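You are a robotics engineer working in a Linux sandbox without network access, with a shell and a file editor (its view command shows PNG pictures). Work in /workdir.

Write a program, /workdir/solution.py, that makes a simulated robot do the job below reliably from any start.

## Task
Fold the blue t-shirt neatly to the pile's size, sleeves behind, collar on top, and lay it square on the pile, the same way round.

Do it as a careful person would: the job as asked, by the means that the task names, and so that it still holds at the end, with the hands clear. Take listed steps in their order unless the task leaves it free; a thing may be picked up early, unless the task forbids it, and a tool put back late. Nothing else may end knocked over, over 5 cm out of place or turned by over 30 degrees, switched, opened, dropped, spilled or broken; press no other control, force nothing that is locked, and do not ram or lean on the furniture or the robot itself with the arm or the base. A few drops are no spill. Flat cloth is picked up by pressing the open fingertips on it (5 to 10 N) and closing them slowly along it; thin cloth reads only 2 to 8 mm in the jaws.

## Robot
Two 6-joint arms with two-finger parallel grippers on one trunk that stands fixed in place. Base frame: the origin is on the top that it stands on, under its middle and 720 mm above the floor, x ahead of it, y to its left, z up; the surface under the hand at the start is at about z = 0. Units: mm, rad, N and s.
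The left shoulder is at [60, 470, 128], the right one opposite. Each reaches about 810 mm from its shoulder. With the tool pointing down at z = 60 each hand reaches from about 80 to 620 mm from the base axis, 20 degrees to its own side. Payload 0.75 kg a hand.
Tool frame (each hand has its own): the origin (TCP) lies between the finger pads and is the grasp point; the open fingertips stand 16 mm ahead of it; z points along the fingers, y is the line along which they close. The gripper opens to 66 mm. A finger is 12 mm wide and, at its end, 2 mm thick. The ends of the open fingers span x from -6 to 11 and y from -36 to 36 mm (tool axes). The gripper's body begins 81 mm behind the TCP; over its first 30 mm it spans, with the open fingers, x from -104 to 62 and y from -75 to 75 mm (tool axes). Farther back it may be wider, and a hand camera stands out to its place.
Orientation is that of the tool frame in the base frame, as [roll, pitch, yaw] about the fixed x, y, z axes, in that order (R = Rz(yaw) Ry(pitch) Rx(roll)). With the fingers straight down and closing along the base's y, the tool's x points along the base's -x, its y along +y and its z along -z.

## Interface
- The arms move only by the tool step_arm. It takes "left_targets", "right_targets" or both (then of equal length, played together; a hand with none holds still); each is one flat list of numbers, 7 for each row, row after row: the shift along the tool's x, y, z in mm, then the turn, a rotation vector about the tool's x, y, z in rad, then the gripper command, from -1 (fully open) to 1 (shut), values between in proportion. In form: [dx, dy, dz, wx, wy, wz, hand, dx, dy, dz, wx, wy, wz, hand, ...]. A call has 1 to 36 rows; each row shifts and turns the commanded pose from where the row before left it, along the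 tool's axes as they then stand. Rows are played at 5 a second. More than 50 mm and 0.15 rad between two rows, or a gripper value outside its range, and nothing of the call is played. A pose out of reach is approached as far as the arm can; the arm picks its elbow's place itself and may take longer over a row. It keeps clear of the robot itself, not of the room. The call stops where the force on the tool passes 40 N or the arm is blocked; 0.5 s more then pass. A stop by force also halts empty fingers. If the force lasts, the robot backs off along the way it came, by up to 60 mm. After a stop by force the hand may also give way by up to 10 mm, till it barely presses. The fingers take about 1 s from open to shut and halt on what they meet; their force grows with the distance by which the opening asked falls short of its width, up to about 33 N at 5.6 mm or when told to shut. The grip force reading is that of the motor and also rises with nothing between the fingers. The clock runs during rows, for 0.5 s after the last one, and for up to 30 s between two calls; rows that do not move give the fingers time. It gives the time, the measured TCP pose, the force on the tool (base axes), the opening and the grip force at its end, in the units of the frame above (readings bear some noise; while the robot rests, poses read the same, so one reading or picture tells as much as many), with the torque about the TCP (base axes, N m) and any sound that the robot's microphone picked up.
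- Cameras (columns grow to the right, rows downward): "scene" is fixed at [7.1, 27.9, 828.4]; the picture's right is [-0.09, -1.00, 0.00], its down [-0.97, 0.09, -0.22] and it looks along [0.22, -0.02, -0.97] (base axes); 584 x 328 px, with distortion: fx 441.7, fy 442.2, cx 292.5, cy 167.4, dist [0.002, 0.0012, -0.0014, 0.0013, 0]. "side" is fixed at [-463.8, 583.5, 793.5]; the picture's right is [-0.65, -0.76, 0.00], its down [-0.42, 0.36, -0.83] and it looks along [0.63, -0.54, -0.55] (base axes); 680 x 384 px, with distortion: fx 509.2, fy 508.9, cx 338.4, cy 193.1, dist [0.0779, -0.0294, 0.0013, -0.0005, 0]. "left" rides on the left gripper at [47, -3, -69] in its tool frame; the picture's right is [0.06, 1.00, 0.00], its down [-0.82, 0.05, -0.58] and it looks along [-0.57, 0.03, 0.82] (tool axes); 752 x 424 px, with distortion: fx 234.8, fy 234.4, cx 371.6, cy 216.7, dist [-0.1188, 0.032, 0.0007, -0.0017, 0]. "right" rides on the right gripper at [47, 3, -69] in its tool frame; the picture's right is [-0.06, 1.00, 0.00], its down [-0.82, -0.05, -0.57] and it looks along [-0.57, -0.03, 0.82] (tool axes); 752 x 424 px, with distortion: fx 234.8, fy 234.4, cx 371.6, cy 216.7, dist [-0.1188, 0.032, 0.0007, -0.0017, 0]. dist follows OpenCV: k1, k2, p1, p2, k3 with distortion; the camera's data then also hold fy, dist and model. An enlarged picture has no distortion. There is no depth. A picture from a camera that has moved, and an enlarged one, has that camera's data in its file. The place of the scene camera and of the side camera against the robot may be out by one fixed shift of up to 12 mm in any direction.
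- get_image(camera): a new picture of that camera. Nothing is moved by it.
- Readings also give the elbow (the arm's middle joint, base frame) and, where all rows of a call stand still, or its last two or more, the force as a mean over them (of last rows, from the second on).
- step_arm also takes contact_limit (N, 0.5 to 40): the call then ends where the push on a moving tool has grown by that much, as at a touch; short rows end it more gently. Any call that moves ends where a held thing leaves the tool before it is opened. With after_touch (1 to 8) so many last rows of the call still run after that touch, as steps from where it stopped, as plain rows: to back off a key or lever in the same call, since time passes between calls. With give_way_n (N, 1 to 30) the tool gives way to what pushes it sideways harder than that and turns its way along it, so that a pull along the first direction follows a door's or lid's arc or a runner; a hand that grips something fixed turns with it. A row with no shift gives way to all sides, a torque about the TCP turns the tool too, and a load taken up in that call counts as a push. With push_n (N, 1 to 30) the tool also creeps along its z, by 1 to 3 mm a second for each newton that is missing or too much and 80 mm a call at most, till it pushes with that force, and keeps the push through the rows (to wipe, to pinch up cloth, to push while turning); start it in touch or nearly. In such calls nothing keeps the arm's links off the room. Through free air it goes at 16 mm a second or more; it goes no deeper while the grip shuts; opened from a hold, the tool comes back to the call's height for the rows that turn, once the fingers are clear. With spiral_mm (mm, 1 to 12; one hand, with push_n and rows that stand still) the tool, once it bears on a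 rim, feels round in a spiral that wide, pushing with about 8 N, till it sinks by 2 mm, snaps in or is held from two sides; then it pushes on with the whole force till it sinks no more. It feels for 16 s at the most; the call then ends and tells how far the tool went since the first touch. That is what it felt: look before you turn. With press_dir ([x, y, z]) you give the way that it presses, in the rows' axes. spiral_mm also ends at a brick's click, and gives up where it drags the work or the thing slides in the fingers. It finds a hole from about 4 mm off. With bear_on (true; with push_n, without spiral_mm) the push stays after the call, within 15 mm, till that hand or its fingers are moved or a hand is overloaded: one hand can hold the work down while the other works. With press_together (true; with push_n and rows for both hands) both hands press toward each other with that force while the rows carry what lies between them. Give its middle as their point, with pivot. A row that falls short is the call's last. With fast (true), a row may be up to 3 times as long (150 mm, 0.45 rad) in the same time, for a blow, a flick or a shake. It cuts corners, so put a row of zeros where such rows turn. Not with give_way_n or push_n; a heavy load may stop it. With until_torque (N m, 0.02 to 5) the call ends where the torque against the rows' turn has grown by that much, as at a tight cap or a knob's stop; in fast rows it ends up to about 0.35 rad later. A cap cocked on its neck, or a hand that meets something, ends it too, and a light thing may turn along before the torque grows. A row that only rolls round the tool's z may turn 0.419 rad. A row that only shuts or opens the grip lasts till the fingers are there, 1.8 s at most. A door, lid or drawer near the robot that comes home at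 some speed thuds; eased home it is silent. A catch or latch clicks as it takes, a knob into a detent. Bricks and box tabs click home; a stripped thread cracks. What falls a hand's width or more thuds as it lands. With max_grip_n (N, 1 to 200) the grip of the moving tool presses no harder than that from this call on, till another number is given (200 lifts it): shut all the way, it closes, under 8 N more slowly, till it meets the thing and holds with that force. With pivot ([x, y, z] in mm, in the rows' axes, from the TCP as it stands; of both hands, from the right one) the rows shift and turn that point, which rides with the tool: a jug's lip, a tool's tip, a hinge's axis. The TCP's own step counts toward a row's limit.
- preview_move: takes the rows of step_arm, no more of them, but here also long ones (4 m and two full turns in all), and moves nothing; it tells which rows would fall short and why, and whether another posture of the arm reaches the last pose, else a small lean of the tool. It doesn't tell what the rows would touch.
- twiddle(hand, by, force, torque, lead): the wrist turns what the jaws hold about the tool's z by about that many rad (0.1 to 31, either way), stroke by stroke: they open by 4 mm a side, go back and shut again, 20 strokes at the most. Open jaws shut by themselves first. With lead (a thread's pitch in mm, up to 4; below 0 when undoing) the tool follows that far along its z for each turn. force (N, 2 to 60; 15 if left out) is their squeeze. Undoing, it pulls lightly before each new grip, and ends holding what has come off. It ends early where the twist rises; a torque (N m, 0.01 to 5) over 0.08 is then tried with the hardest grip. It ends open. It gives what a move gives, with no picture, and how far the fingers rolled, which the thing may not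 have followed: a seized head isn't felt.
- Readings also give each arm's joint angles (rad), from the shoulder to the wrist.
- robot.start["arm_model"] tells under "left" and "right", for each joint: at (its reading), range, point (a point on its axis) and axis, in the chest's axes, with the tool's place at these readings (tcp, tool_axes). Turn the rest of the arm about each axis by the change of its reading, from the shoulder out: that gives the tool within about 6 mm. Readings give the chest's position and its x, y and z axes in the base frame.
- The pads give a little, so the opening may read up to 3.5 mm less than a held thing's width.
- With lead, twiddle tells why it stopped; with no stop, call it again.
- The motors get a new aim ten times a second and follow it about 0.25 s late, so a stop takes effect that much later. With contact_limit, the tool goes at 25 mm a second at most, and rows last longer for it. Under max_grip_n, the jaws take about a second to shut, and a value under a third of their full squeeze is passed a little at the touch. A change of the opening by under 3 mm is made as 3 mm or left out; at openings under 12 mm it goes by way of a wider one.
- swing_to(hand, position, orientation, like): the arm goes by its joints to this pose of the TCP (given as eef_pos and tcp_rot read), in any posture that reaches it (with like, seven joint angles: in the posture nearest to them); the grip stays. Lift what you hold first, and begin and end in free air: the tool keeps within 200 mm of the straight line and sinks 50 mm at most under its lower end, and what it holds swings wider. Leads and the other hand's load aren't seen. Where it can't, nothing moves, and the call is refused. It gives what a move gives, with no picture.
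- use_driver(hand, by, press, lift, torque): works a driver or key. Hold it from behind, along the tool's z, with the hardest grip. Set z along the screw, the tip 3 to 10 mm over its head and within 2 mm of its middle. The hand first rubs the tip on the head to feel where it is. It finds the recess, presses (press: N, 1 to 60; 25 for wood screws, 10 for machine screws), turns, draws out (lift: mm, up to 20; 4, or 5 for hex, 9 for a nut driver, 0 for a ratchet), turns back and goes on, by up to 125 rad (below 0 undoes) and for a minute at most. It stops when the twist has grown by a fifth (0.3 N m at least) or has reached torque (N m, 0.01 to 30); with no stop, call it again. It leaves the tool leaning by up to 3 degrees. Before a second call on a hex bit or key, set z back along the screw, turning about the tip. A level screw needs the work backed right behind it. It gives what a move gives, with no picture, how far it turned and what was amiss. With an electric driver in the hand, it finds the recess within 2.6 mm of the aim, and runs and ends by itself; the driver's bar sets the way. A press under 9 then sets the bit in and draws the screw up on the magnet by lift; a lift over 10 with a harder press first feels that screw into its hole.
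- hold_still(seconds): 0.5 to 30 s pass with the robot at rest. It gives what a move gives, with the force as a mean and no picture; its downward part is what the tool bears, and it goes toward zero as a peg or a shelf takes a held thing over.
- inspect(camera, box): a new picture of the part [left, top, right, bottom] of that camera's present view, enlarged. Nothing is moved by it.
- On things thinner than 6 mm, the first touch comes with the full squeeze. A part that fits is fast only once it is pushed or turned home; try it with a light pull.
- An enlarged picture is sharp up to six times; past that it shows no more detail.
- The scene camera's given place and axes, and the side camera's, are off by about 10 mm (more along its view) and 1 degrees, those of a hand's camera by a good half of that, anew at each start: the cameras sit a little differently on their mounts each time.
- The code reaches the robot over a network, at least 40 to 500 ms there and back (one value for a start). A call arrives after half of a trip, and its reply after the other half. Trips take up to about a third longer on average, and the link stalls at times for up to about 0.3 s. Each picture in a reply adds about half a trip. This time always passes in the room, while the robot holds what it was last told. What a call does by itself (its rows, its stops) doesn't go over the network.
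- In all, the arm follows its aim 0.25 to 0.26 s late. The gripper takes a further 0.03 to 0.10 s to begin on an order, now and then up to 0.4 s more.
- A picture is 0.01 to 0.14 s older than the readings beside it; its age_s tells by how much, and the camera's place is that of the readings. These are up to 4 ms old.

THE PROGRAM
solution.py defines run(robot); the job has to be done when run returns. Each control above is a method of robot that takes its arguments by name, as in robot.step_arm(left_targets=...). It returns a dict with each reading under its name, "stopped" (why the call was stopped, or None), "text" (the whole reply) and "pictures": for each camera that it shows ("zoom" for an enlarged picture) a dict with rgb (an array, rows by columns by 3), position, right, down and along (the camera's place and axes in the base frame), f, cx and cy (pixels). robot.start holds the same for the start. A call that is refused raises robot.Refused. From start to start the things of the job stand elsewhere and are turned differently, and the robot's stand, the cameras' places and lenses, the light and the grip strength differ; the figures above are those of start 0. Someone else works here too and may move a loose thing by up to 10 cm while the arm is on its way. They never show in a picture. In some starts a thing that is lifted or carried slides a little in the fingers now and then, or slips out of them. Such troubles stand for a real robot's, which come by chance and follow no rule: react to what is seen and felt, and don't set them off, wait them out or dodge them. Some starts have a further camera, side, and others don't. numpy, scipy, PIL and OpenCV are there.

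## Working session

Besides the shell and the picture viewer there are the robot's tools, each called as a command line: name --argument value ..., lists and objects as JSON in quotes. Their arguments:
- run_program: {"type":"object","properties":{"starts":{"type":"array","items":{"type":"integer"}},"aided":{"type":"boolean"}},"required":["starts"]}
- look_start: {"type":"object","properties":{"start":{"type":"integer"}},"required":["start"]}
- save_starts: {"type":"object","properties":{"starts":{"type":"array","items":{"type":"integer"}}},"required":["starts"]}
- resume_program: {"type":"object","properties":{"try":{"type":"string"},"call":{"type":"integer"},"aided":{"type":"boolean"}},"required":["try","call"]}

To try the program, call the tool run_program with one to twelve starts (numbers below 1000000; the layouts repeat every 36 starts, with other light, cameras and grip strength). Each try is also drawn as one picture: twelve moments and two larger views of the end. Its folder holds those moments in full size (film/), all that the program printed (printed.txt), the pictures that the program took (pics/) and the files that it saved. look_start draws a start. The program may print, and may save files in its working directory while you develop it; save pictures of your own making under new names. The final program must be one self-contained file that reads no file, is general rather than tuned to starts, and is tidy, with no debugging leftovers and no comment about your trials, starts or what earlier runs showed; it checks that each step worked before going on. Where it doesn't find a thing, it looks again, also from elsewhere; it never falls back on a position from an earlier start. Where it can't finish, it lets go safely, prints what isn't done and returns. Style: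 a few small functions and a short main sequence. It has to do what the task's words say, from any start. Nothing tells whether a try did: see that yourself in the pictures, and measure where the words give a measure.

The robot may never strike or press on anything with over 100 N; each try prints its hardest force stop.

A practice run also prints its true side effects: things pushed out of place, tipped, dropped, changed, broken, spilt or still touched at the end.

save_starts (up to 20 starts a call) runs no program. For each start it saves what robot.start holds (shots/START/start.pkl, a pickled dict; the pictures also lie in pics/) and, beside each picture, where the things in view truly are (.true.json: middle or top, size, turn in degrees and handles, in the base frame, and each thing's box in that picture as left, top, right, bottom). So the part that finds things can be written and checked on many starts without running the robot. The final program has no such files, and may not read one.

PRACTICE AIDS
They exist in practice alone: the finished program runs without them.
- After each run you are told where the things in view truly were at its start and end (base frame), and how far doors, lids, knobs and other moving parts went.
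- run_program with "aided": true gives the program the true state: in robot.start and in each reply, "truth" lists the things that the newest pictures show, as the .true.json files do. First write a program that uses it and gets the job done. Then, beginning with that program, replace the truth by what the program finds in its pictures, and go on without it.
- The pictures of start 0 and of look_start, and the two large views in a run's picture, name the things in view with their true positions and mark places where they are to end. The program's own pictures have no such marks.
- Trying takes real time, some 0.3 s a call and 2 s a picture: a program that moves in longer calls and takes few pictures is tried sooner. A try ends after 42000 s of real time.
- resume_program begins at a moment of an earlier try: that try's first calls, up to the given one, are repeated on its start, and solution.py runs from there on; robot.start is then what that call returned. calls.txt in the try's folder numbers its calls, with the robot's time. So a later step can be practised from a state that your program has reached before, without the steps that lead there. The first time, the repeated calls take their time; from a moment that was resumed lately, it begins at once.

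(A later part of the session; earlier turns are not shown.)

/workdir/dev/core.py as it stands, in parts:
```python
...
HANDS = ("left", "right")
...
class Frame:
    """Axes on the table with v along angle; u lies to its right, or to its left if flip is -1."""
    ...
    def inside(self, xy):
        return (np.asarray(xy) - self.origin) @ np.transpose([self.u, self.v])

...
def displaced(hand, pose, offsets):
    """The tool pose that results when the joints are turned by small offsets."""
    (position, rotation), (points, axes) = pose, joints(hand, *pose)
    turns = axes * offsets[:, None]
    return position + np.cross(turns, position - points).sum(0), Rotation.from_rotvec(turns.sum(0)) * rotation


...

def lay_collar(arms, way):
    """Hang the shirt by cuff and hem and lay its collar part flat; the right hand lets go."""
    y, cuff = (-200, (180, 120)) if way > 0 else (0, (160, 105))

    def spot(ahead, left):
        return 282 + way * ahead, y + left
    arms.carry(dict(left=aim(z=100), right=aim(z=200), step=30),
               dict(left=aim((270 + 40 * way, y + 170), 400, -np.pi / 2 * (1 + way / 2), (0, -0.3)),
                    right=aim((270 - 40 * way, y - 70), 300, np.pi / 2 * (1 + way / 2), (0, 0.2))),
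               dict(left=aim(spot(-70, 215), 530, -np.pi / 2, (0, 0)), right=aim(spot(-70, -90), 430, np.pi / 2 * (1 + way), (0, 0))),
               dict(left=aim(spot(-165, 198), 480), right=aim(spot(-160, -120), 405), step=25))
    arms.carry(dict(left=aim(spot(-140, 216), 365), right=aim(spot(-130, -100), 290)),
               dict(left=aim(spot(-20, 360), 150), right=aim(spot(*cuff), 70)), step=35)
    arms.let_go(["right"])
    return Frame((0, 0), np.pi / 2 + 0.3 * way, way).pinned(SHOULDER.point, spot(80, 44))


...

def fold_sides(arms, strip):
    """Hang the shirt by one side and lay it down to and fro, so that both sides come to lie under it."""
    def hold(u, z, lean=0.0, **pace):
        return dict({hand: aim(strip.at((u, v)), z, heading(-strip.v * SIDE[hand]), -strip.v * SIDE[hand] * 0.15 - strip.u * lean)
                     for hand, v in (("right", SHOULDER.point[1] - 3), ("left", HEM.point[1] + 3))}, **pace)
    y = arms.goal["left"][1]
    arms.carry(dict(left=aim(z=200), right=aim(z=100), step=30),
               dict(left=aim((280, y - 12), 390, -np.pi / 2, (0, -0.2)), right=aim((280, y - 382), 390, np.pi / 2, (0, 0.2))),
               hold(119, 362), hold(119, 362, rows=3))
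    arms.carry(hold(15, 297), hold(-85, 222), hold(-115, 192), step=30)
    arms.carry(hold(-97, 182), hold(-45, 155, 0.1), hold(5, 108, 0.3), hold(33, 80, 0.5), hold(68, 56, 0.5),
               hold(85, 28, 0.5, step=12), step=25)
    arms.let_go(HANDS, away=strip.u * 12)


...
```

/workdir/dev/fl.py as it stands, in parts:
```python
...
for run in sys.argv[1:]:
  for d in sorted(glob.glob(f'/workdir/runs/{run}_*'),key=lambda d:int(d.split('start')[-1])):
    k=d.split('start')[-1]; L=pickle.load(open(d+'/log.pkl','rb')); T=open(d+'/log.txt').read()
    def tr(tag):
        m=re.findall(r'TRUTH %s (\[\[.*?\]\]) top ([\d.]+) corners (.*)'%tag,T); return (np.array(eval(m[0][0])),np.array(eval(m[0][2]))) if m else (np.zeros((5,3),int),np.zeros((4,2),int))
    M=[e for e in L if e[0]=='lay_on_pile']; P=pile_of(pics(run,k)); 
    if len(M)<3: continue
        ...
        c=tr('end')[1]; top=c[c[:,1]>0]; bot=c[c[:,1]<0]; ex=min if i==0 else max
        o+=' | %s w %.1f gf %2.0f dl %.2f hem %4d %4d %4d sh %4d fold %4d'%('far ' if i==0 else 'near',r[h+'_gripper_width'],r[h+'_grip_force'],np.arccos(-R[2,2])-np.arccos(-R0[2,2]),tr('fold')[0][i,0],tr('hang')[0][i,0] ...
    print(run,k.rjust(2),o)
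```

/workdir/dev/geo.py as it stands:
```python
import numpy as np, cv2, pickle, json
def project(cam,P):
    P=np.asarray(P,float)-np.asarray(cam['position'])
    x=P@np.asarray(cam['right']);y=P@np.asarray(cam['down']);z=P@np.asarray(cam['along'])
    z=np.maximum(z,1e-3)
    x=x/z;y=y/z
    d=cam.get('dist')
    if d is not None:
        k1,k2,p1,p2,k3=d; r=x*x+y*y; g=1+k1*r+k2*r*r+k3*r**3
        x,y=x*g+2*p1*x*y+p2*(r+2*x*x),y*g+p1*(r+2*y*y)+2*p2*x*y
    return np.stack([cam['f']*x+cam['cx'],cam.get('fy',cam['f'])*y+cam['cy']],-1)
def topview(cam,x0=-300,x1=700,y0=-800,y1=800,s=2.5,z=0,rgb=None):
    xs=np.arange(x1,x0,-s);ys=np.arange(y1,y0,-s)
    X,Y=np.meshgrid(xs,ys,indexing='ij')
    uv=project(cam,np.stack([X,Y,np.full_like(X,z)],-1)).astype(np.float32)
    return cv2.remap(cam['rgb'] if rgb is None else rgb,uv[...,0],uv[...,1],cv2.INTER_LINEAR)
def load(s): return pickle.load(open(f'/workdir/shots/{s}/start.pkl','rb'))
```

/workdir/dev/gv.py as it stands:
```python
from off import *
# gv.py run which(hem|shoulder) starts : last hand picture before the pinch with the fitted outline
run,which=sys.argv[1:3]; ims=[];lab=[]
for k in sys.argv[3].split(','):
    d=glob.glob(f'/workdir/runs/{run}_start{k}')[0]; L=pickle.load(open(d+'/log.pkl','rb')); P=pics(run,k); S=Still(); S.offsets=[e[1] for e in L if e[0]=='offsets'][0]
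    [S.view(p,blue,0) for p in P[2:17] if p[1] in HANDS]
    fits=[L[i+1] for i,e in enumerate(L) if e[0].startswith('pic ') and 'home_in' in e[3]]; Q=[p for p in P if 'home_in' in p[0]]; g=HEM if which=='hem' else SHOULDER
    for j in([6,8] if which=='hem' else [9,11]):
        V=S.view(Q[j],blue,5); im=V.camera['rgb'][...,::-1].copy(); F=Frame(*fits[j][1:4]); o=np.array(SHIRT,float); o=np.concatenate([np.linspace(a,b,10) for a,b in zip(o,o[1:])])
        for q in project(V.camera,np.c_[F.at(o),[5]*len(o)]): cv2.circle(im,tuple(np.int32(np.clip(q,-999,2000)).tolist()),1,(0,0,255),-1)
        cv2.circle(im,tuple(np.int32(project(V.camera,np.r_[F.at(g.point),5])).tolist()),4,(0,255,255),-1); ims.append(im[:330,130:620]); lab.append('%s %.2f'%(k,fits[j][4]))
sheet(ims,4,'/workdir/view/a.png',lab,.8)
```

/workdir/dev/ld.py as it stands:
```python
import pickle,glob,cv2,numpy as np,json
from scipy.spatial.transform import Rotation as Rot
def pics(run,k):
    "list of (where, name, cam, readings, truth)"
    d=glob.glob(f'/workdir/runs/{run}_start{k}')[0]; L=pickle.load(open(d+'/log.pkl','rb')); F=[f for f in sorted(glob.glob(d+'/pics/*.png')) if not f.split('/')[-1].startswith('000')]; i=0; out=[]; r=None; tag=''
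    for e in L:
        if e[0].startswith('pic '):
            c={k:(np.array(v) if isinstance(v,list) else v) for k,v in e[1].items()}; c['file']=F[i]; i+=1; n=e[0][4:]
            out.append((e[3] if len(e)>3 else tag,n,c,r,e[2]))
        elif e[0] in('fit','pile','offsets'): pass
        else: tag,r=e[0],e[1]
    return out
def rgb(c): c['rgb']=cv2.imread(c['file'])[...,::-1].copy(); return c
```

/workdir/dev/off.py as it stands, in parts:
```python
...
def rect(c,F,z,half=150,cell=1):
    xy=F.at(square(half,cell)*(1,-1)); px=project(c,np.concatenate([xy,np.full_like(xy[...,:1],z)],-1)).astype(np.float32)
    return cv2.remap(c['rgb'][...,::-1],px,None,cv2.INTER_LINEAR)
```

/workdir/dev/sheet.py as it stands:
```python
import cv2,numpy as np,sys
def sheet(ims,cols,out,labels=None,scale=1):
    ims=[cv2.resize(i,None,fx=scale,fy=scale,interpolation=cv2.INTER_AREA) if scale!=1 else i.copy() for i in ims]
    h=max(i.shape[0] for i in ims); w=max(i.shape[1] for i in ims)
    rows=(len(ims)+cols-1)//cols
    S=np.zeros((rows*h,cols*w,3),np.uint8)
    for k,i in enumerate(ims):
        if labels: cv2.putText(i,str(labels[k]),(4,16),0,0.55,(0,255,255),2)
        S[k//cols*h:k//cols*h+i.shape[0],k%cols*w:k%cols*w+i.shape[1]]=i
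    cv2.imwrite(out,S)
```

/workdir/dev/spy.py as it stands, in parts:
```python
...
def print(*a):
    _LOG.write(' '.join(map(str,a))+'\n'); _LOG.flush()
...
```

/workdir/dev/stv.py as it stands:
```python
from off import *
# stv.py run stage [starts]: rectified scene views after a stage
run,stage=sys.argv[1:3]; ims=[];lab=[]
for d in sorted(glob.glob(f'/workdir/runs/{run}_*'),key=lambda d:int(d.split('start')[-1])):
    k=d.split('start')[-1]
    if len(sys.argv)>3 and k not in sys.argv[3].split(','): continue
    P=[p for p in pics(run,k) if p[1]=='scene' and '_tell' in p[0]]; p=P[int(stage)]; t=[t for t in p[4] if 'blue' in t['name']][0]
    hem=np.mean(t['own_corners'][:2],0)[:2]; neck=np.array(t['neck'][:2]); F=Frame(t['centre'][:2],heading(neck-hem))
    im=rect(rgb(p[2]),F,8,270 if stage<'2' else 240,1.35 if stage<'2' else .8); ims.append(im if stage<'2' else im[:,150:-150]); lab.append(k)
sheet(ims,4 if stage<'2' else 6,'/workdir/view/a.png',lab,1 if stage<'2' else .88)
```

View /workdir/view/a.png

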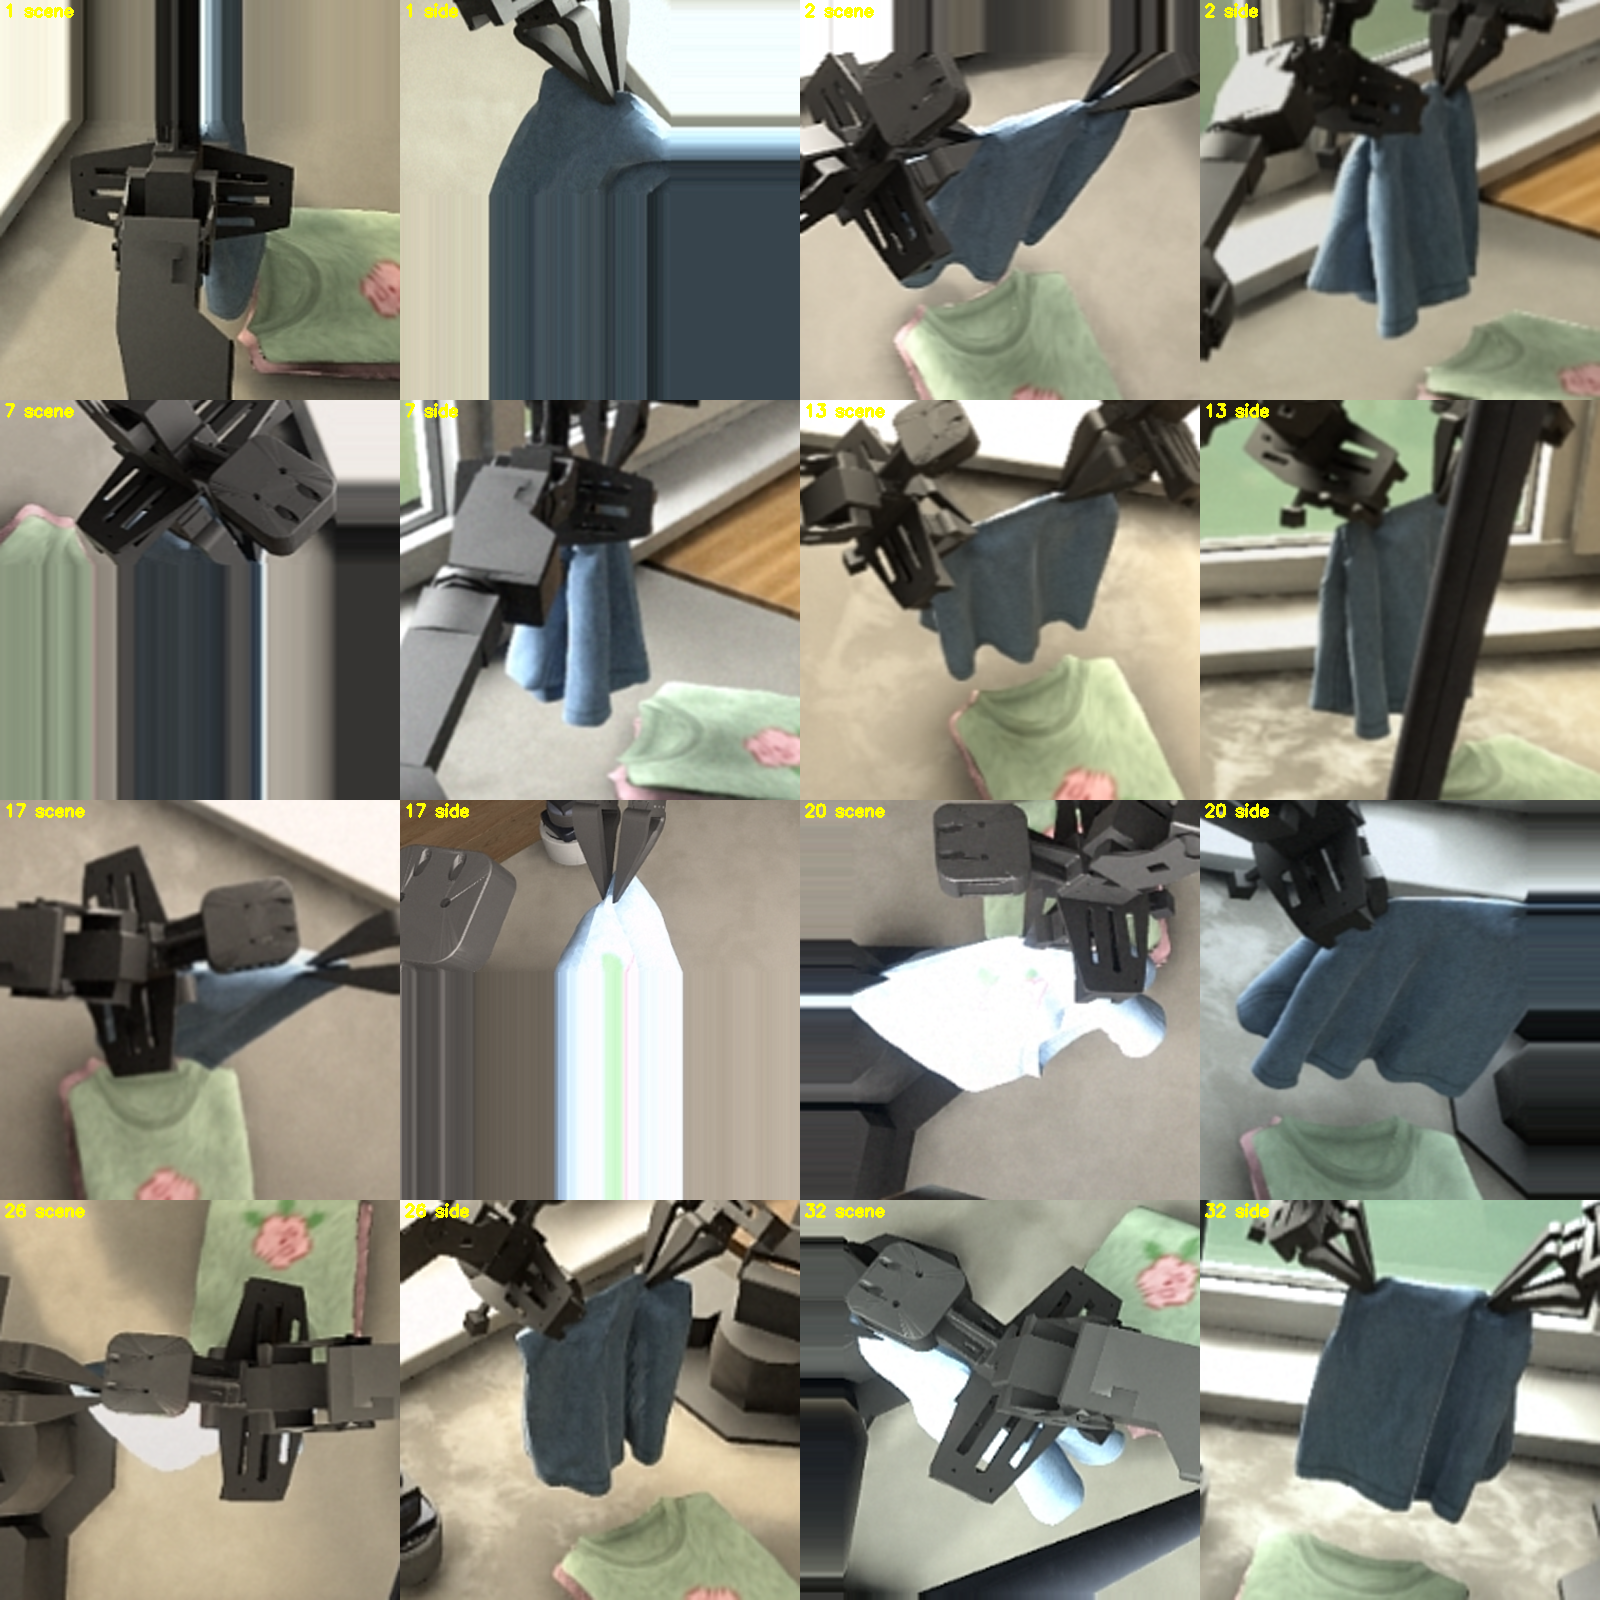

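```bash
cd /workdir/dev; python3 - <<'E'
from off import *
ims=[];lab=[]
for stage in range(3):
  for k in ['17','4','20','26','28','29']:
    P=[p for p in pics('021',k) if p[1]=='scene' and '_tell' in p[0]]; p=P[stage]; t=[t for t in p[4] if 'blue' in t['name']][0]
    F=Frame(t['centre'][:2],0); ims.append(rect(rgb(p[2]),F,8,290,1.8)); lab.append(k)
sheet(ims,6,'/workdir/view/a.png',lab,.9)
E
grep -A1 "press_and_shut" ../runs/021_start{4,20,26,28,29,32,17}/log.txt | grep cmd | sed 's/.*start\([0-9]*\).log.txt- */\1 /; s/off.*tilt/tilt/' | head -40
```

```text
4 l cmd [162.  28.  22.] tilt 20 cross 2 F [-3.7, 5.0, 8.3] w 3.7 gf 27
4 l cmd [309. -40.  17.] tilt 12 cross -0 F [0.1, -1.2, 7.2] w 4.1 gf 7
4 r cmd [ 356. -152.   22.] tilt 13 cross 0 F [-1.5, -1.4, 11.0] w 4.4 gf 8
4 l cmd [ 237. -111.   25.] tilt 43 cross -0 F [-0.7, 4.4, 9.2] w 7.5 gf 6
20 l cmd [217.  99.  18.] tilt 14 cross -0 F [-4.9, 6.9, 17.6] w 3.6 gf 27
20 l cmd [327. -46.  22.] tilt 12 cross -2 F [7.4, -11.2, 11.2] w 4.0 gf 7
20 r cmd [ 341. -150.   17.] tilt 9 cross -3 F [-4.6, -3.6, 9.6] w 5.4 gf 4
20 l cmd [237. -34.  25.] tilt 35 cross 3 F [0.4, -7.6, 10.1] w 4.7 gf 27
26 l cmd [186.  20.  20.] tilt 17 cross -1 F [-4.8, 5.2, 11.1] w 4.7 gf 9
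26 l cmd [322. -31.  22.] tilt 14 cross 0 F [1.8, 0.0, 11.6] w 4.1 gf 26
26 r cmd [ 342. -130.   24.] tilt 14 cross 1 F [-0.8, -0.3, 9.7] w 4.6 gf 7
26 l cmd [ 257. -105.   19.] tilt 39 cross -0 F [-1.7, 15.7, 8.3] w 5.4 gf 6
28 l cmd [168.  31.  19.] tilt 17 cross -1 F [-5.5, 3.7, 3.8] w 2.5 gf 24
28 l cmd [319. -62.  22.] tilt 17 cross -1 F [2.1, -1.9, 10.1] w 2.9 gf 33
28 r cmd [ 355. -144.   19.] tilt 11 cross -2 F [-3.6, -2.9, 9.0] w 3.4 gf 33
28 l cmd [245. -64.  18.] tilt 39 cross -0 F [-1.7, 11.5, 9.3] w 5.0 gf 25
29 l cmd [181.  98.  19.] tilt 17 cross 0 F [-4.8, 2.8, 16.4] w 3.5 gf 4
29 l cmd [321. -58.  22.] tilt 15 cross -0 F [7.4, -10.4, 9.8] w 3.5 gf 3
29 r cmd [ 325. -161.   19.] tilt 12 cross -1 F [-1.7, 0.2, 10.0] w 5.9 gf 3
29 l cmd [238. -69.  20.] tilt 34 cross 2 F [-0.7, 4.5, 9.3] w 6.6 gf 18
32 l cmd [188.  25.  26.] tilt 22 cross -2 F [2.5, 2.3, 8.5] w 3.9 gf 20
32 l cmd [311. -47.  25.] tilt 15 cross 5 F [10.3, -16.2, 10.9] w 3.6 gf 20
32 r cmd [ 350. -156.   21.] tilt 12 cross -2 F [-3.3, -1.9, 9.7] w 4.2 gf 7
32 l cmd [ 230. -152.   19.] tilt 34 cross -5 F [1.2, -16.1, 10.4] w 7.7 gf 5
17 l cmd [223. 195.  24.] tilt 21 cross -1 F [-2.9, 1.5, 13.6] w 3.6 gf 28
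17 l cmd [155.  58.  23.] tilt 15 cross -2 F [-0.3, -3.8, 11.4] w 3.0 gf 33
17 r cmd [224.  34.  22.] tilt 13 cross -0 F [0.5, 0.4, 9.3] w 3.0 gf 31
17 l cmd [354. 127.  27.] tilt 36 cross 1 F [2.3, -1.7, 10.7] w 6.3 gf 24
```

View /workdir/view/a.png

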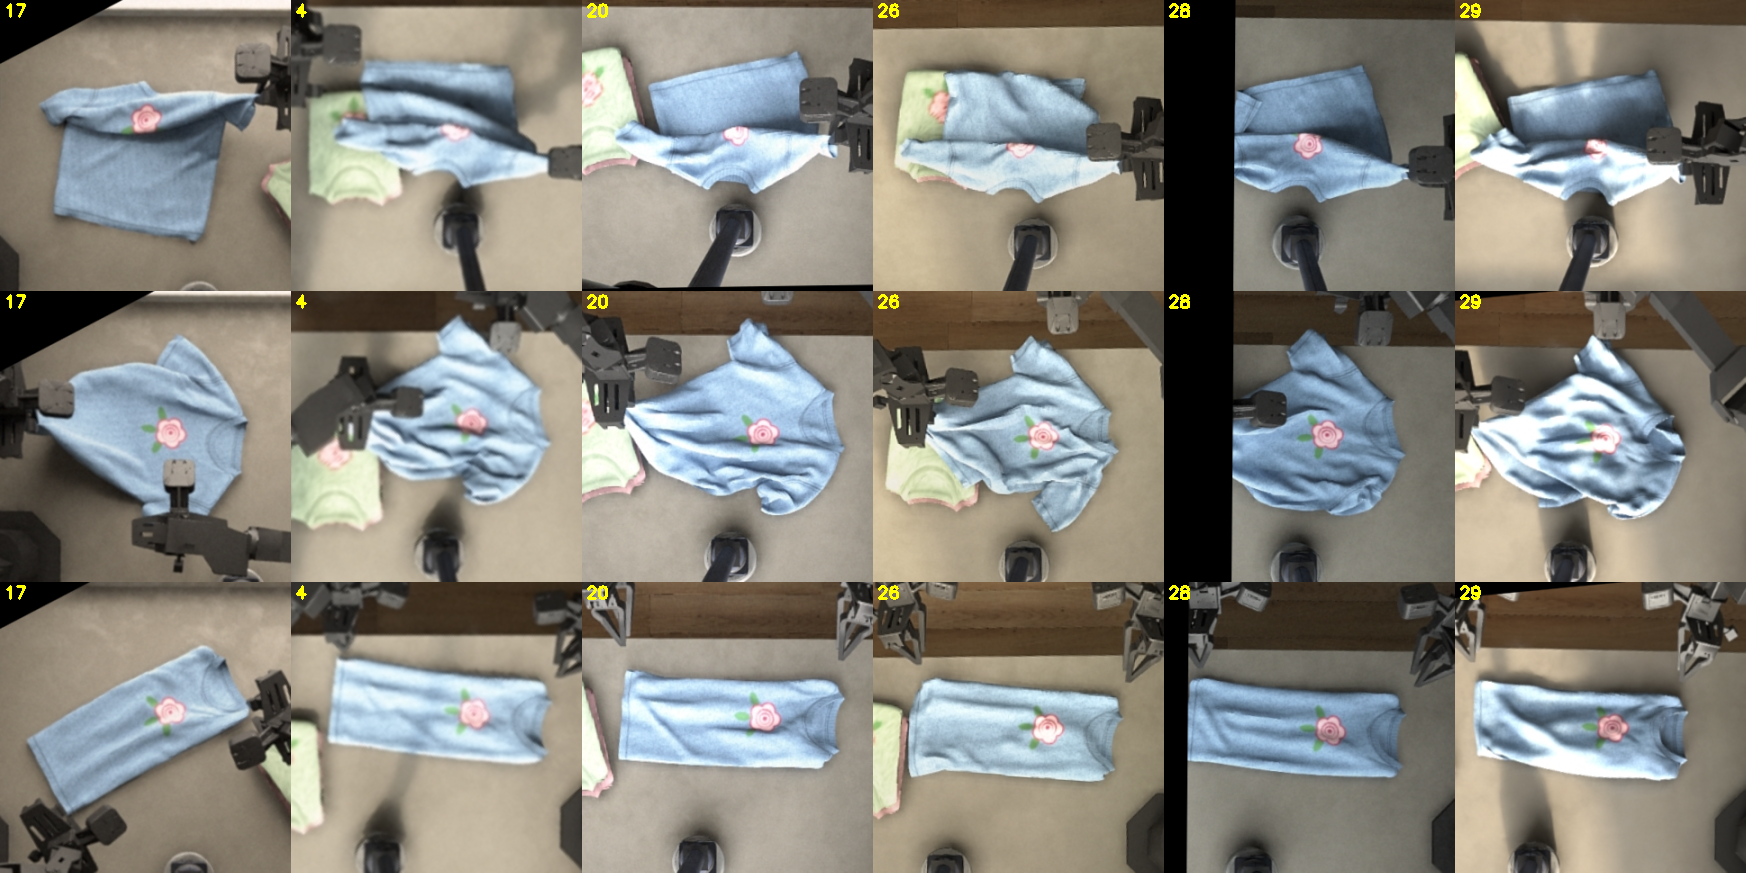

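```bash
cd /workdir/dev; cat > gw.py <<'E'
from off import *
import re
for run in sys.argv[1:]:
  for d in sorted(glob.glob(f'/workdir/runs/{run}_*'),key=lambda d:int(d.split('start')[-1])):
    k=d.split('start')[-1]; L=pickle.load(open(d+'/log.pkl','rb')); T=open(d+'/log.txt').read(); o=''
    for tag,hs in(('spread',HANDS),('lay_collar',['left']),('fold_sides',HANDS),('lay_on_pile',HANDS)):
        M=[e[1] for e in L if e[0]==tag and e[2]['left'][6]==0]
        if M: o+=' | '+tag[:8]+' '+' '.join('%.1f/%2.0f'%(M[0][h+'_gripper_width'],M[0][h+'_grip_force']) for h in hs)
    m=re.findall(r'TRUTH strip (\[\[.*?\]\]) top ([\d.]+)',T)
    print(run,k.rjust(2),o,'n',T.count('press_and_shut'),m[0][0].replace(' ','') if m else '',m[0][1] if m else '')
E
python3 gw.py 020 021
```

```text
020  1  | spread 3.2/30 3.7/31 | lay_coll 3.1/28 | fold_sid 3.0/28 3.1/31 | lay_on_p 4.2/27 4.2/28 n 4 [[-25,422,2],[43,433,2],[-66,95,9],[59,106,1],[7,8,2]] 26.0
020  2  | spread 2.5/30 3.1/33 | lay_coll 3.4/34 | fold_sid 3.1/33 3.4/28 | lay_on_p 5.3/22 5.0/30 n 4 [[-28,423,2],[56,429,2],[-15,86,17],[54,89,1],[9,6,2]] 27.0
020  4  | spread 4.8/ 7 4.4/ 4 | lay_coll 3.1/27 | fold_sid 3.1/27 4.1/ 7 | lay_on_p 3.4/27 4.8/28 n 4 [[57,417,2],[-48,411,2],[51,92,2],[-19,109,12],[3,3,2]] 28.0
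020  7  | spread 3.1/33 3.9/29 | lay_coll 3.1/33 | fold_sid 3.2/33 3.1/33 | lay_on_p 5.0/27 3.6/22 n 5 [[-20,429,2],[68,425,2],[-20,91,19],[71,96,1],[-3,10,2]] 26.0
020 12  | spread 3.1/25 3.6/33 | lay_coll 3.1/33 | fold_sid 3.1/33 3.1/25 | lay_on_p 4.7/21 4.2/33 n 4 [[-23,429,2],[53,435,2],[-50,98,8],[54,99,1],[3,9,2]] 27.0
020 13  | spread 3.4/22 3.8/22 | lay_coll 3.1/22 | fold_sid 2.9/22 3.2/22 | lay_on_p 3.2/22 7.0/ 2 n 4 [[-56,434,2],[42,428,1],[-24,88,16],[48,121,7],[-4,6,2]] 26.0
020 17  | spread 3.3/27 3.6/29 | lay_coll 3.0/33 | fold_sid 3.0/33 3.0/31 | lay_on_p 4.6/28 4.0/33 n 5 [[-23,420,1],[42,428,2],[-26,94,18],[62,93,1],[12,1,2]] 30.0
020 20  | spread 2.0/27 4.3/ 4 | lay_coll 2.5/ 6 | fold_sid 2.5/ 6 4.1/ 8 | lay_on_p 3.1/27 3.1/27 n 5 [[9,412,2],[-29,376,2],[42,95,1],[-39,87,19],[5,-2,2]] 44.0
020 26  | spread 3.6/26 3.5/25 | lay_coll 3.4/26 | fold_sid 3.2/26 4.7/ 5 | lay_on_p 3.4/26 3.4/26 n 4 [[50,423,2],[-15,410,2],[33,120,1],[-7,95,6],[1,1,2]] 28.0
020 28  | spread 2.4/30 3.4/27 | lay_coll 2.9/33 | fold_sid 2.9/33 3.4/32 | lay_on_p 4.2/30 4.0/22 n 4 [[40,414,2],[-34,418,1],[58,102,1],[-22,71,5],[-2,-2,2]] 29.0
020 29  | spread 3.9/22 3.5/22 | lay_coll 2.3/22 | fold_sid 2.3/22 3.9/ 8 | lay_on_p 2.3/20 3.1/21 n 4 [[15,409,2],[-11,350,2],[40,92,1],[-38,81,11],[0,-10,3]] 33.0
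020 32  | spread 3.4/20 3.4/20 | lay_coll 3.2/20 | fold_sid 3.2/20 3.6/20 | lay_on_p 6.5/ 8 3.2/20 n 4 [[52,411,2],[-64,406,2],[64,103,1],[-12,101,8],[2,-1,2]] 28.0
021  1  | spread 3.1/31 3.9/25 | lay_coll 3.2/24 | fold_sid 3.1/24 3.2/31 | lay_on_p 5.5/26 4.4/28 n 4 [[-37,420,2],[15,431,2],[-70,88,19],[59,102,1],[5,3,3]] 27.0
021  2  | spread 2.5/28 3.1/33 | lay_coll 2.8/33 | fold_sid 2.5/33 2.8/33 | lay_on_p 3.1/33 5.9/27 n 4 [[-36,433,2],[26,436,2],[-73,94,16],[57,117,1],[-8,11,2]] 25.0
021  4  | spread 3.7/27 3.7/16 | lay_coll 3.4/17 | fold_sid 3.4/17 3.7/16 | lay_on_p 5.1/15 4.8/18 n 4 [[25,423,2],[-18,425,2],[66,101,1],[-53,87,17],[-6,2,4]] 33.0
021  7  | spread 3.4/33 3.5/32 | lay_coll 3.4/32 | fold_sid 3.4/32 3.2/28 | lay_on_p 4.2/22 3.6/33 n 4 [[-28,432,2],[28,430,1],[-59,79,16],[88,102,1],[-3,9,2]] 26.0
021 12  | spread 3.4/24 3.4/33 | lay_coll 3.4/33 | fold_sid 3.1/33 3.4/33 | lay_on_p 5.2/22 4.7/31 n 4 [[-26,433,2],[22,438,2],[-68,92,10],[66,119,1],[-6,13,2]] 23.0
021 13  | spread 3.4/22 3.2/22 | lay_coll 3.2/22 | fold_sid 3.2/22 3.1/22 | lay_on_p 4.3/22 3.4/22 n 4 [[-39,419,2],[15,426,2],[-74,86,12],[49,99,1],[3,-2,2]] 28.0
021 17  | spread 3.3/27 4.0/30 | lay_coll 3.0/33 | fold_sid 3.0/33 3.0/30 | lay_on_p 5.6/22 4.3/32 n 4 [[-29,420,2],[16,433,3],[-60,88,10],[48,100,1],[15,3,2]] 27.0
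021 20  | spread 3.4/28 3.8/16 | lay_coll 2.7/16 | fold_sid 2.7/16 4.0/16 | lay_on_p 4.3/27 3.6/27 n 5 [[-4,420,2],[-55,423,2],[57,107,1],[-42,75,18],[8,5,2]] 32.0
021 26  | spread 3.8/17 3.5/26 | lay_coll 3.5/26 | fold_sid 3.5/26 3.8/16 | lay_on_p 3.5/15 4.4/15 n 4 [[23,414,4],[-76,434,2],[58,121,1],[-35,100,7],[-2,21,2]] 26.0
021 28  | spread 2.5/23 3.4/28 | lay_coll 2.5/33 | fold_sid 2.4/32 3.3/33 | lay_on_p 4.3/23 3.6/32 n 4 [[12,417,2],[-43,410,2],[69,106,1],[-53,78,10],[0,2,2]] 24.0
021 29  | spread 2.3/22 3.5/19 | lay_coll 2.3/22 | fold_sid 2.3/22 3.5/17 | lay_on_p 5.9/16 3.1/17 n 5 [[-8,405,2],[-4,359,2],[37,84,1],[-48,89,11],[3,-5,2]] 42.0
021 32  | spread 3.7/20 3.6/20 | lay_coll 3.2/20 | fold_sid 3.2/20 3.6/20 | lay_on_p 5.3/18 3.6/20 n 4 [[21,419,2],[-25,412,1],[59,85,3],[-49,77,11],[9,2,2]] 30.0
```

```bash
cd /workdir/dev; python3 stv.py 021 2; cp ../view/a.png ../view/b.png; python3 gv.py 021 hem 20,26,28,29
```

```text
(no output)
```

View /workdir/view/b.png

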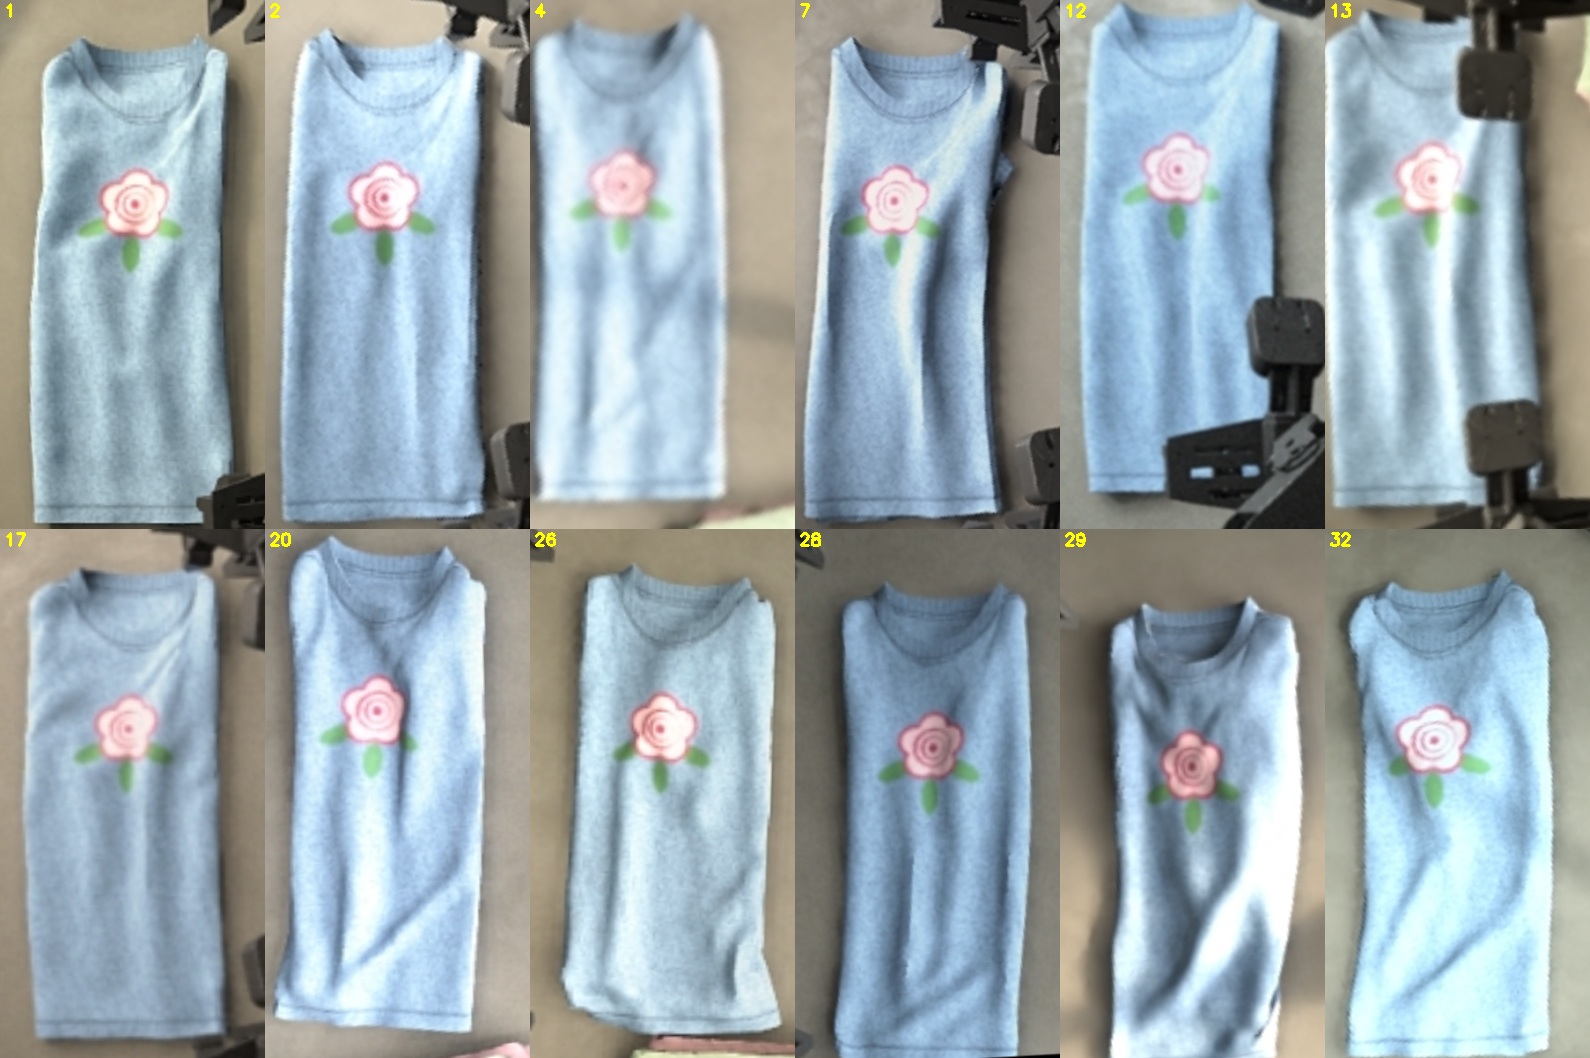

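View /workdir/view/a.png

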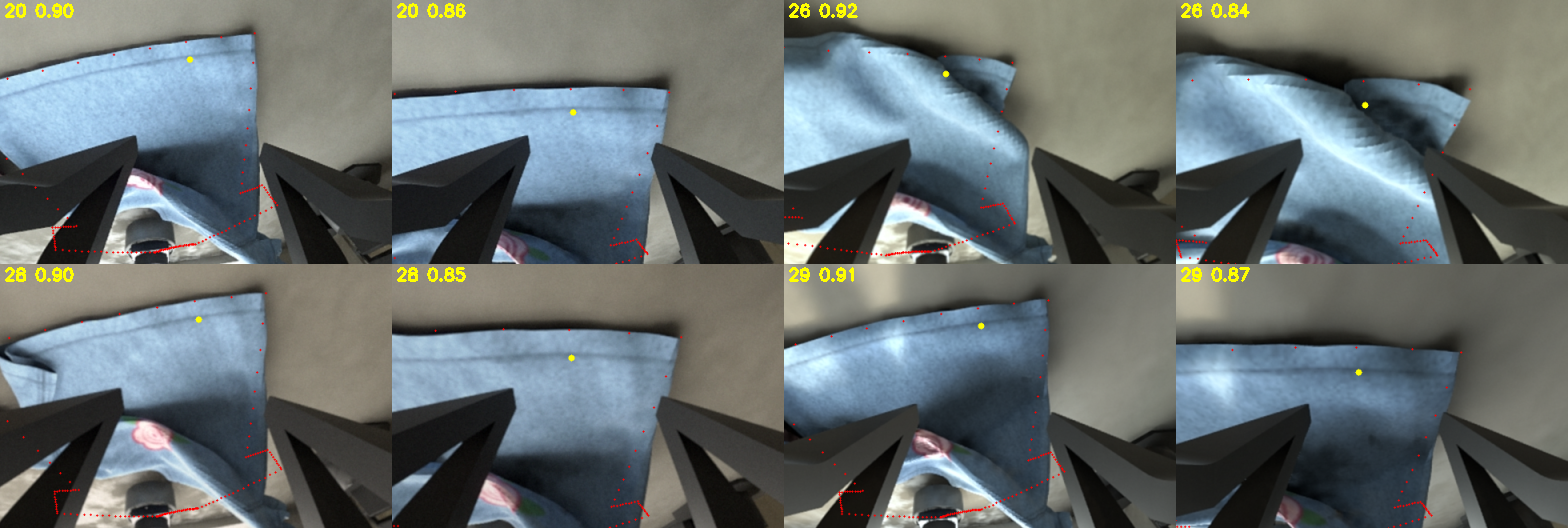

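```bash
cd /workdir/dev; cat > tp.py <<'E'
from off import *
# where the finger tips were at each pinch, in the last fitted frame
for run in sys.argv[1:]:
  for d in sorted(glob.glob(f'/workdir/runs/{run}_*'),key=lambda d:int(d.split('start')[-1])):
    k=d.split('start')[-1]; L=pickle.load(open(d+'/log.pkl','rb')); O=[e[1] for e in L if e[0]=='offsets'][0]; o=''; n=0
    for i,e in enumerate(L):
        if e[0].startswith('pic ') and 'home_in' in e[3]: F=Frame(*L[i+1][1:4]); h=e[0][4:]; n+=1
        if e[0].endswith('press_and_shut') and 'take' in e[0] and n in(9,12):
            def tip(r):
                p,R=displaced(h,(np.array(r[h+'_eef_pos']),Rotation.from_euler('xyz',r[h+'_tcp_rot'])),O[h]); q=p+R.apply([2,0,16]); return np.r_[F.inside(q[:2]),q[2]].round().astype(int)
            o+=' | %s pre %s shut %s w %.1f'%('hem' if n==9 else 'sh',tip(L[i-1][1]),tip(e[1]),e[1][h+'_gripper_width'])
    print(run,k.rjust(2),o)
E
python3 tp.py 020 021
```

```text
020  1  | hem pre [ 97 402   7] shut [ 99 401   4] w 3.2 | sh pre [95 40  8] shut [96 42  8] w 3.2
020  2  | hem pre [ 97 404   6] shut [ 99 402   2] w 3.4 | sh pre [95 39  8] shut [96 43  1] w 3.4
020  4  | hem pre [ 96 406   3] shut [ 98 408   2] w 3.7 | sh pre [96 38  7] shut [97 41  3] w 4.4
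020  7  | hem pre [ 97 405   6] shut [ 99 404   3] w 3.8 | sh pre [96 38  8] shut [93 41  7] w 3.2
020 12  | hem pre [ 97 403   7] shut [ 98 401   4] w 3.4 | sh pre [96 38  6] shut [96 43  4] w 3.4
020 13  | hem pre [ 96 402   8] shut [ 98 400   4] w 3.4 | sh pre [96 37  8] shut [92 41  2] w 3.4
020 17  | hem pre [ 96 402   9] shut [ 99 401   4] w 3.3 | sh pre [95 38  8] shut [97 40  5] w 3.0
020 20  | hem pre [ 98 406  10] shut [ 99 406   1] w 2.7 | sh pre [96 37  5] shut [97 40  3] w 4.3
020 26  | hem pre [ 98 406   7] shut [100 407   2] w 3.6 | sh pre [95 39 10] shut [96 43  3] w 4.9
020 28  | hem pre [ 99 405   9] shut [101 407   2] w 3.1 | sh pre [96 39  7] shut [97 41  4] w 3.6
020 29  | hem pre [ 98 407   7] shut [100 406   6] w 3.5 | sh pre [97 37  8] shut [97 40  4] w 4.3
020 32  | hem pre [ 96 402   2] shut [ 98 404   2] w 3.6 | sh pre [96 39  8] shut [96 42  3] w 7.0
021  1  | hem pre [ 87 402   5] shut [ 89 401   4] w 3.3 | sh pre [88 37  8] shut [89 39  8] w 3.3
021  2  | hem pre [ 92 403   5] shut [ 94 401   3] w 3.1 | sh pre [88 36  8] shut [87 40  1] w 2.8
021  4  | hem pre [ 87 406   2] shut [ 90 406   2] w 4.1 | sh pre [89 34  7] shut [91 38  3] w 4.4
021  7  | hem pre [ 90 403   6] shut [ 92 402   2] w 3.6 | sh pre [89 36  7] shut [88 39  7] w 3.2
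021 12  | hem pre [ 88 402   6] shut [ 90 400   4] w 3.4 | sh pre [89 36  7] shut [86 40  4] w 3.4
021 13  | hem pre [ 88 402   9] shut [ 91 401   3] w 3.2 | sh pre [87 35  9] shut [83 39  2] w 7.0
021 17  | hem pre [ 89 402   6] shut [ 91 401   4] w 3.0 | sh pre [89 34  7] shut [86 38  5] w 3.0
021 20  | hem pre [ 92 406   7] shut [ 94 404   0] w 4.0 | sh pre [89 34  6] shut [90 36  4] w 5.4
021 26  | hem pre [ 91 405   8] shut [ 91 406   2] w 4.1 | sh pre [91 36  6] shut [90 39  3] w 4.6
021 28  | hem pre [ 90 405   8] shut [ 94 403   2] w 2.9 | sh pre [90 35  8] shut [90 38  3] w 3.4
021 29  | hem pre [ 91 405   7] shut [ 94 404   6] w 3.5 | sh pre [90 35  6] shut [89 38  4] w 5.9
021 32  | hem pre [ 90 404   2] shut [ 92 405   2] w 3.6 | sh pre [91 35  6] shut [90 37  3] w 4.2
```

```bash
cd /workdir/dev; cat > sw.py <<'E'
from off import *
import re
# strip: distance of both side edges from the neck (u>0 is the held side)
for run in sys.argv[1:]:
  A=[]
  for d in sorted(glob.glob(f'/workdir/runs/{run}_*'),key=lambda d:int(d.split('start')[-1])):
    k=d.split('start')[-1]; T=open(d+'/log.txt').read(); m=re.findall(r'TRUTH strip (\[\[.*?\]\]) top ([\d.]+) corners (.*)',T)
    if not m: continue
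    o,c=np.array(eval(m[0][0])),np.array(eval(m[0][2])); a,b=c[c[:,1]<200],c[c[:,1]>200]; w=re.findall(r'\nstrip .*\] ([\d.]+) ([\d.]+) ([\d.]+)\n',T)
    r=[o[4,0],a[:,0].min(),a[:,0].max(),b[:,0].min(),b[:,0].max(),o[:2,0].min(),o[:2,0].max(),o[4,1],b[:,1].min(),b[:,1].max()]+[int(float(x)) for x in (w[0] if w else (0,0,0))]; A.append(r)
    print(run,k.rjust(2),'neck %3d sh %4d %3d hem %4d %3d seams %4d %3d | v %3d %3d %3d | seen %d %d %d'%tuple(r))
  print('   med neck %3d sh %4d %3d hem %4d %3d seams %4d %3d | v %3d %3d %3d | seen %d %d %d'%tuple(np.median(A,0)))
E
python3 sw.py 020 021; grep REMEDY ../runs/021_start{4,29}/log.txt | cut -d: -f2 | head -12
```

```text
020  1 neck   7 sh  -77  80 hem  -94  86 seams  -25  43 | v   8 426 428 | seen 172 177 187
020  2 neck   9 sh  -88  91 hem  -96  92 seams  -28  56 | v   6 426 428 | seen 193 188 193
020  4 neck   3 sh  -79  80 hem  -58  99 seams  -48  57 | v   3 426 429 | seen 194 192 190
020  7 neck  -3 sh  -82  82 hem  -91  89 seams  -20  68 | v  10 426 432 | seen 176 167 139
020 12 neck   3 sh  -85  79 hem  -93  91 seams  -23  53 | v   9 434 437 | seen 176 187 189
020 13 neck  -4 sh  -89  88 hem -101  88 seams  -56  42 | v   6 429 434 | seen 180 189 196
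020 17 neck  12 sh  -74  79 hem  -92  88 seams  -23  42 | v   1 426 430 | seen 176 182 185
020 20 neck   5 sh  -71  92 hem  -96  76 seams  -29   9 | v  -2 400 427 | seen 180 163 166
020 26 neck   1 sh  -84  89 hem  -83  85 seams  -15  50 | v   1 424 426 | seen 193 199 180
020 28 neck  -2 sh  -73  93 hem  -92  89 seams  -34  40 | v  -2 420 420 | seen 190 184 189
020 29 neck   0 sh  -91  94 hem  -88  76 seams  -11  15 | v -10 383 424 | seen 171 196 131
020 32 neck   2 sh  -62  98 hem  -78  91 seams  -64  52 | v  -1 409 422 | seen 190 194 191
   med neck   2 sh  -80  88 hem  -92  88 seams  -26  46 | v   2 426 428 | seen 180 187 188
021  1 neck   5 sh  -79  83 hem -101  77 seams  -37  15 | v   3 424 428 | seen 173 173 181
021  2 neck  -8 sh  -75  82 hem  -94  87 seams  -36  26 | v  11 429 435 | seen 170 173 184
021  4 neck  -6 sh  -71  84 hem  -77  94 seams  -18  25 | v   2 426 430 | seen 179 168 171
021  7 neck  -3 sh  -53  83 hem  -96  84 seams  -28  28 | v   9 422 427 | seen 164 146 157
021 12 neck  -6 sh  -84  82 hem  -88  85 seams  -26  22 | v  13 434 441 | seen 169 173 176
021 13 neck   3 sh  -84  80 hem  -98  81 seams  -39  15 | v  -2 424 427 | seen 174 176 182
021 17 neck  15 sh  -79  87 hem  -97  80 seams  -29  16 | v   3 426 431 | seen 186 178 173
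021 20 neck   8 sh  -42  85 hem -104  73 seams  -55  -4 | v   5 422 425 | seen 177 166 174
021 26 neck  -2 sh  -57  83 hem -109  88 seams  -76  23 | v  21 423 426 | seen 179 181 179
021 28 neck   0 sh  -70  88 hem  -86  72 seams  -43  12 | v   2 424 425 | seen 171 162 169
021 29 neck   3 sh  -82  79 hem  -81  70 seams   -8  -4 | v  -5 408 427 | seen 158 157 147
021 32 neck   9 sh  -66  62 hem  -84  91 seams  -25  21 | v   2 413 418 | seen 176 166 173
   med neck   1 sh  -73  83 hem  -95  82 seams  -32  18 | v   3 424 427 | seen 173 170 173
  REMEDY 0 [(4.8, 5.1)] [(4.8, 4.7)]
  REMEDY 1 [(4.8, 4.7)] [(3.7, 16.9)]
  REMEDY 0 [(4.1, 6.8)] [(4.1, 7.2)]
  REMEDY 1 [(4.1, 7.2)] [(3.4, 17.0)]
  REMEDY 0 [(4.4, 7.8)] [(4.4, 8.2)]
  REMEDY 1 [(4.4, 8.2)] [(3.7, 16.9)]
  REMEDY 0 [(7.5, 6.5)] [(7.5, 6.9)]
  REMEDY 1 [(7.5, 6.9)] [(5.8, 16.6)]
  REMEDY 0 [(3.5, 4.1), (5.5, 3.1)] [(3.5, 4.2), (5.5, 3.6)]
  REMEDY 1 [(3.5, 4.2), (5.5, 3.6)] [(2.3, 22.4), (3.5, 18.3)]
  REMEDY 0 [(3.5, 3.1)] [(3.5, 2.4)]
  REMEDY 1 [(3.5, 2.4)] [(2.3, 21.8)]
```

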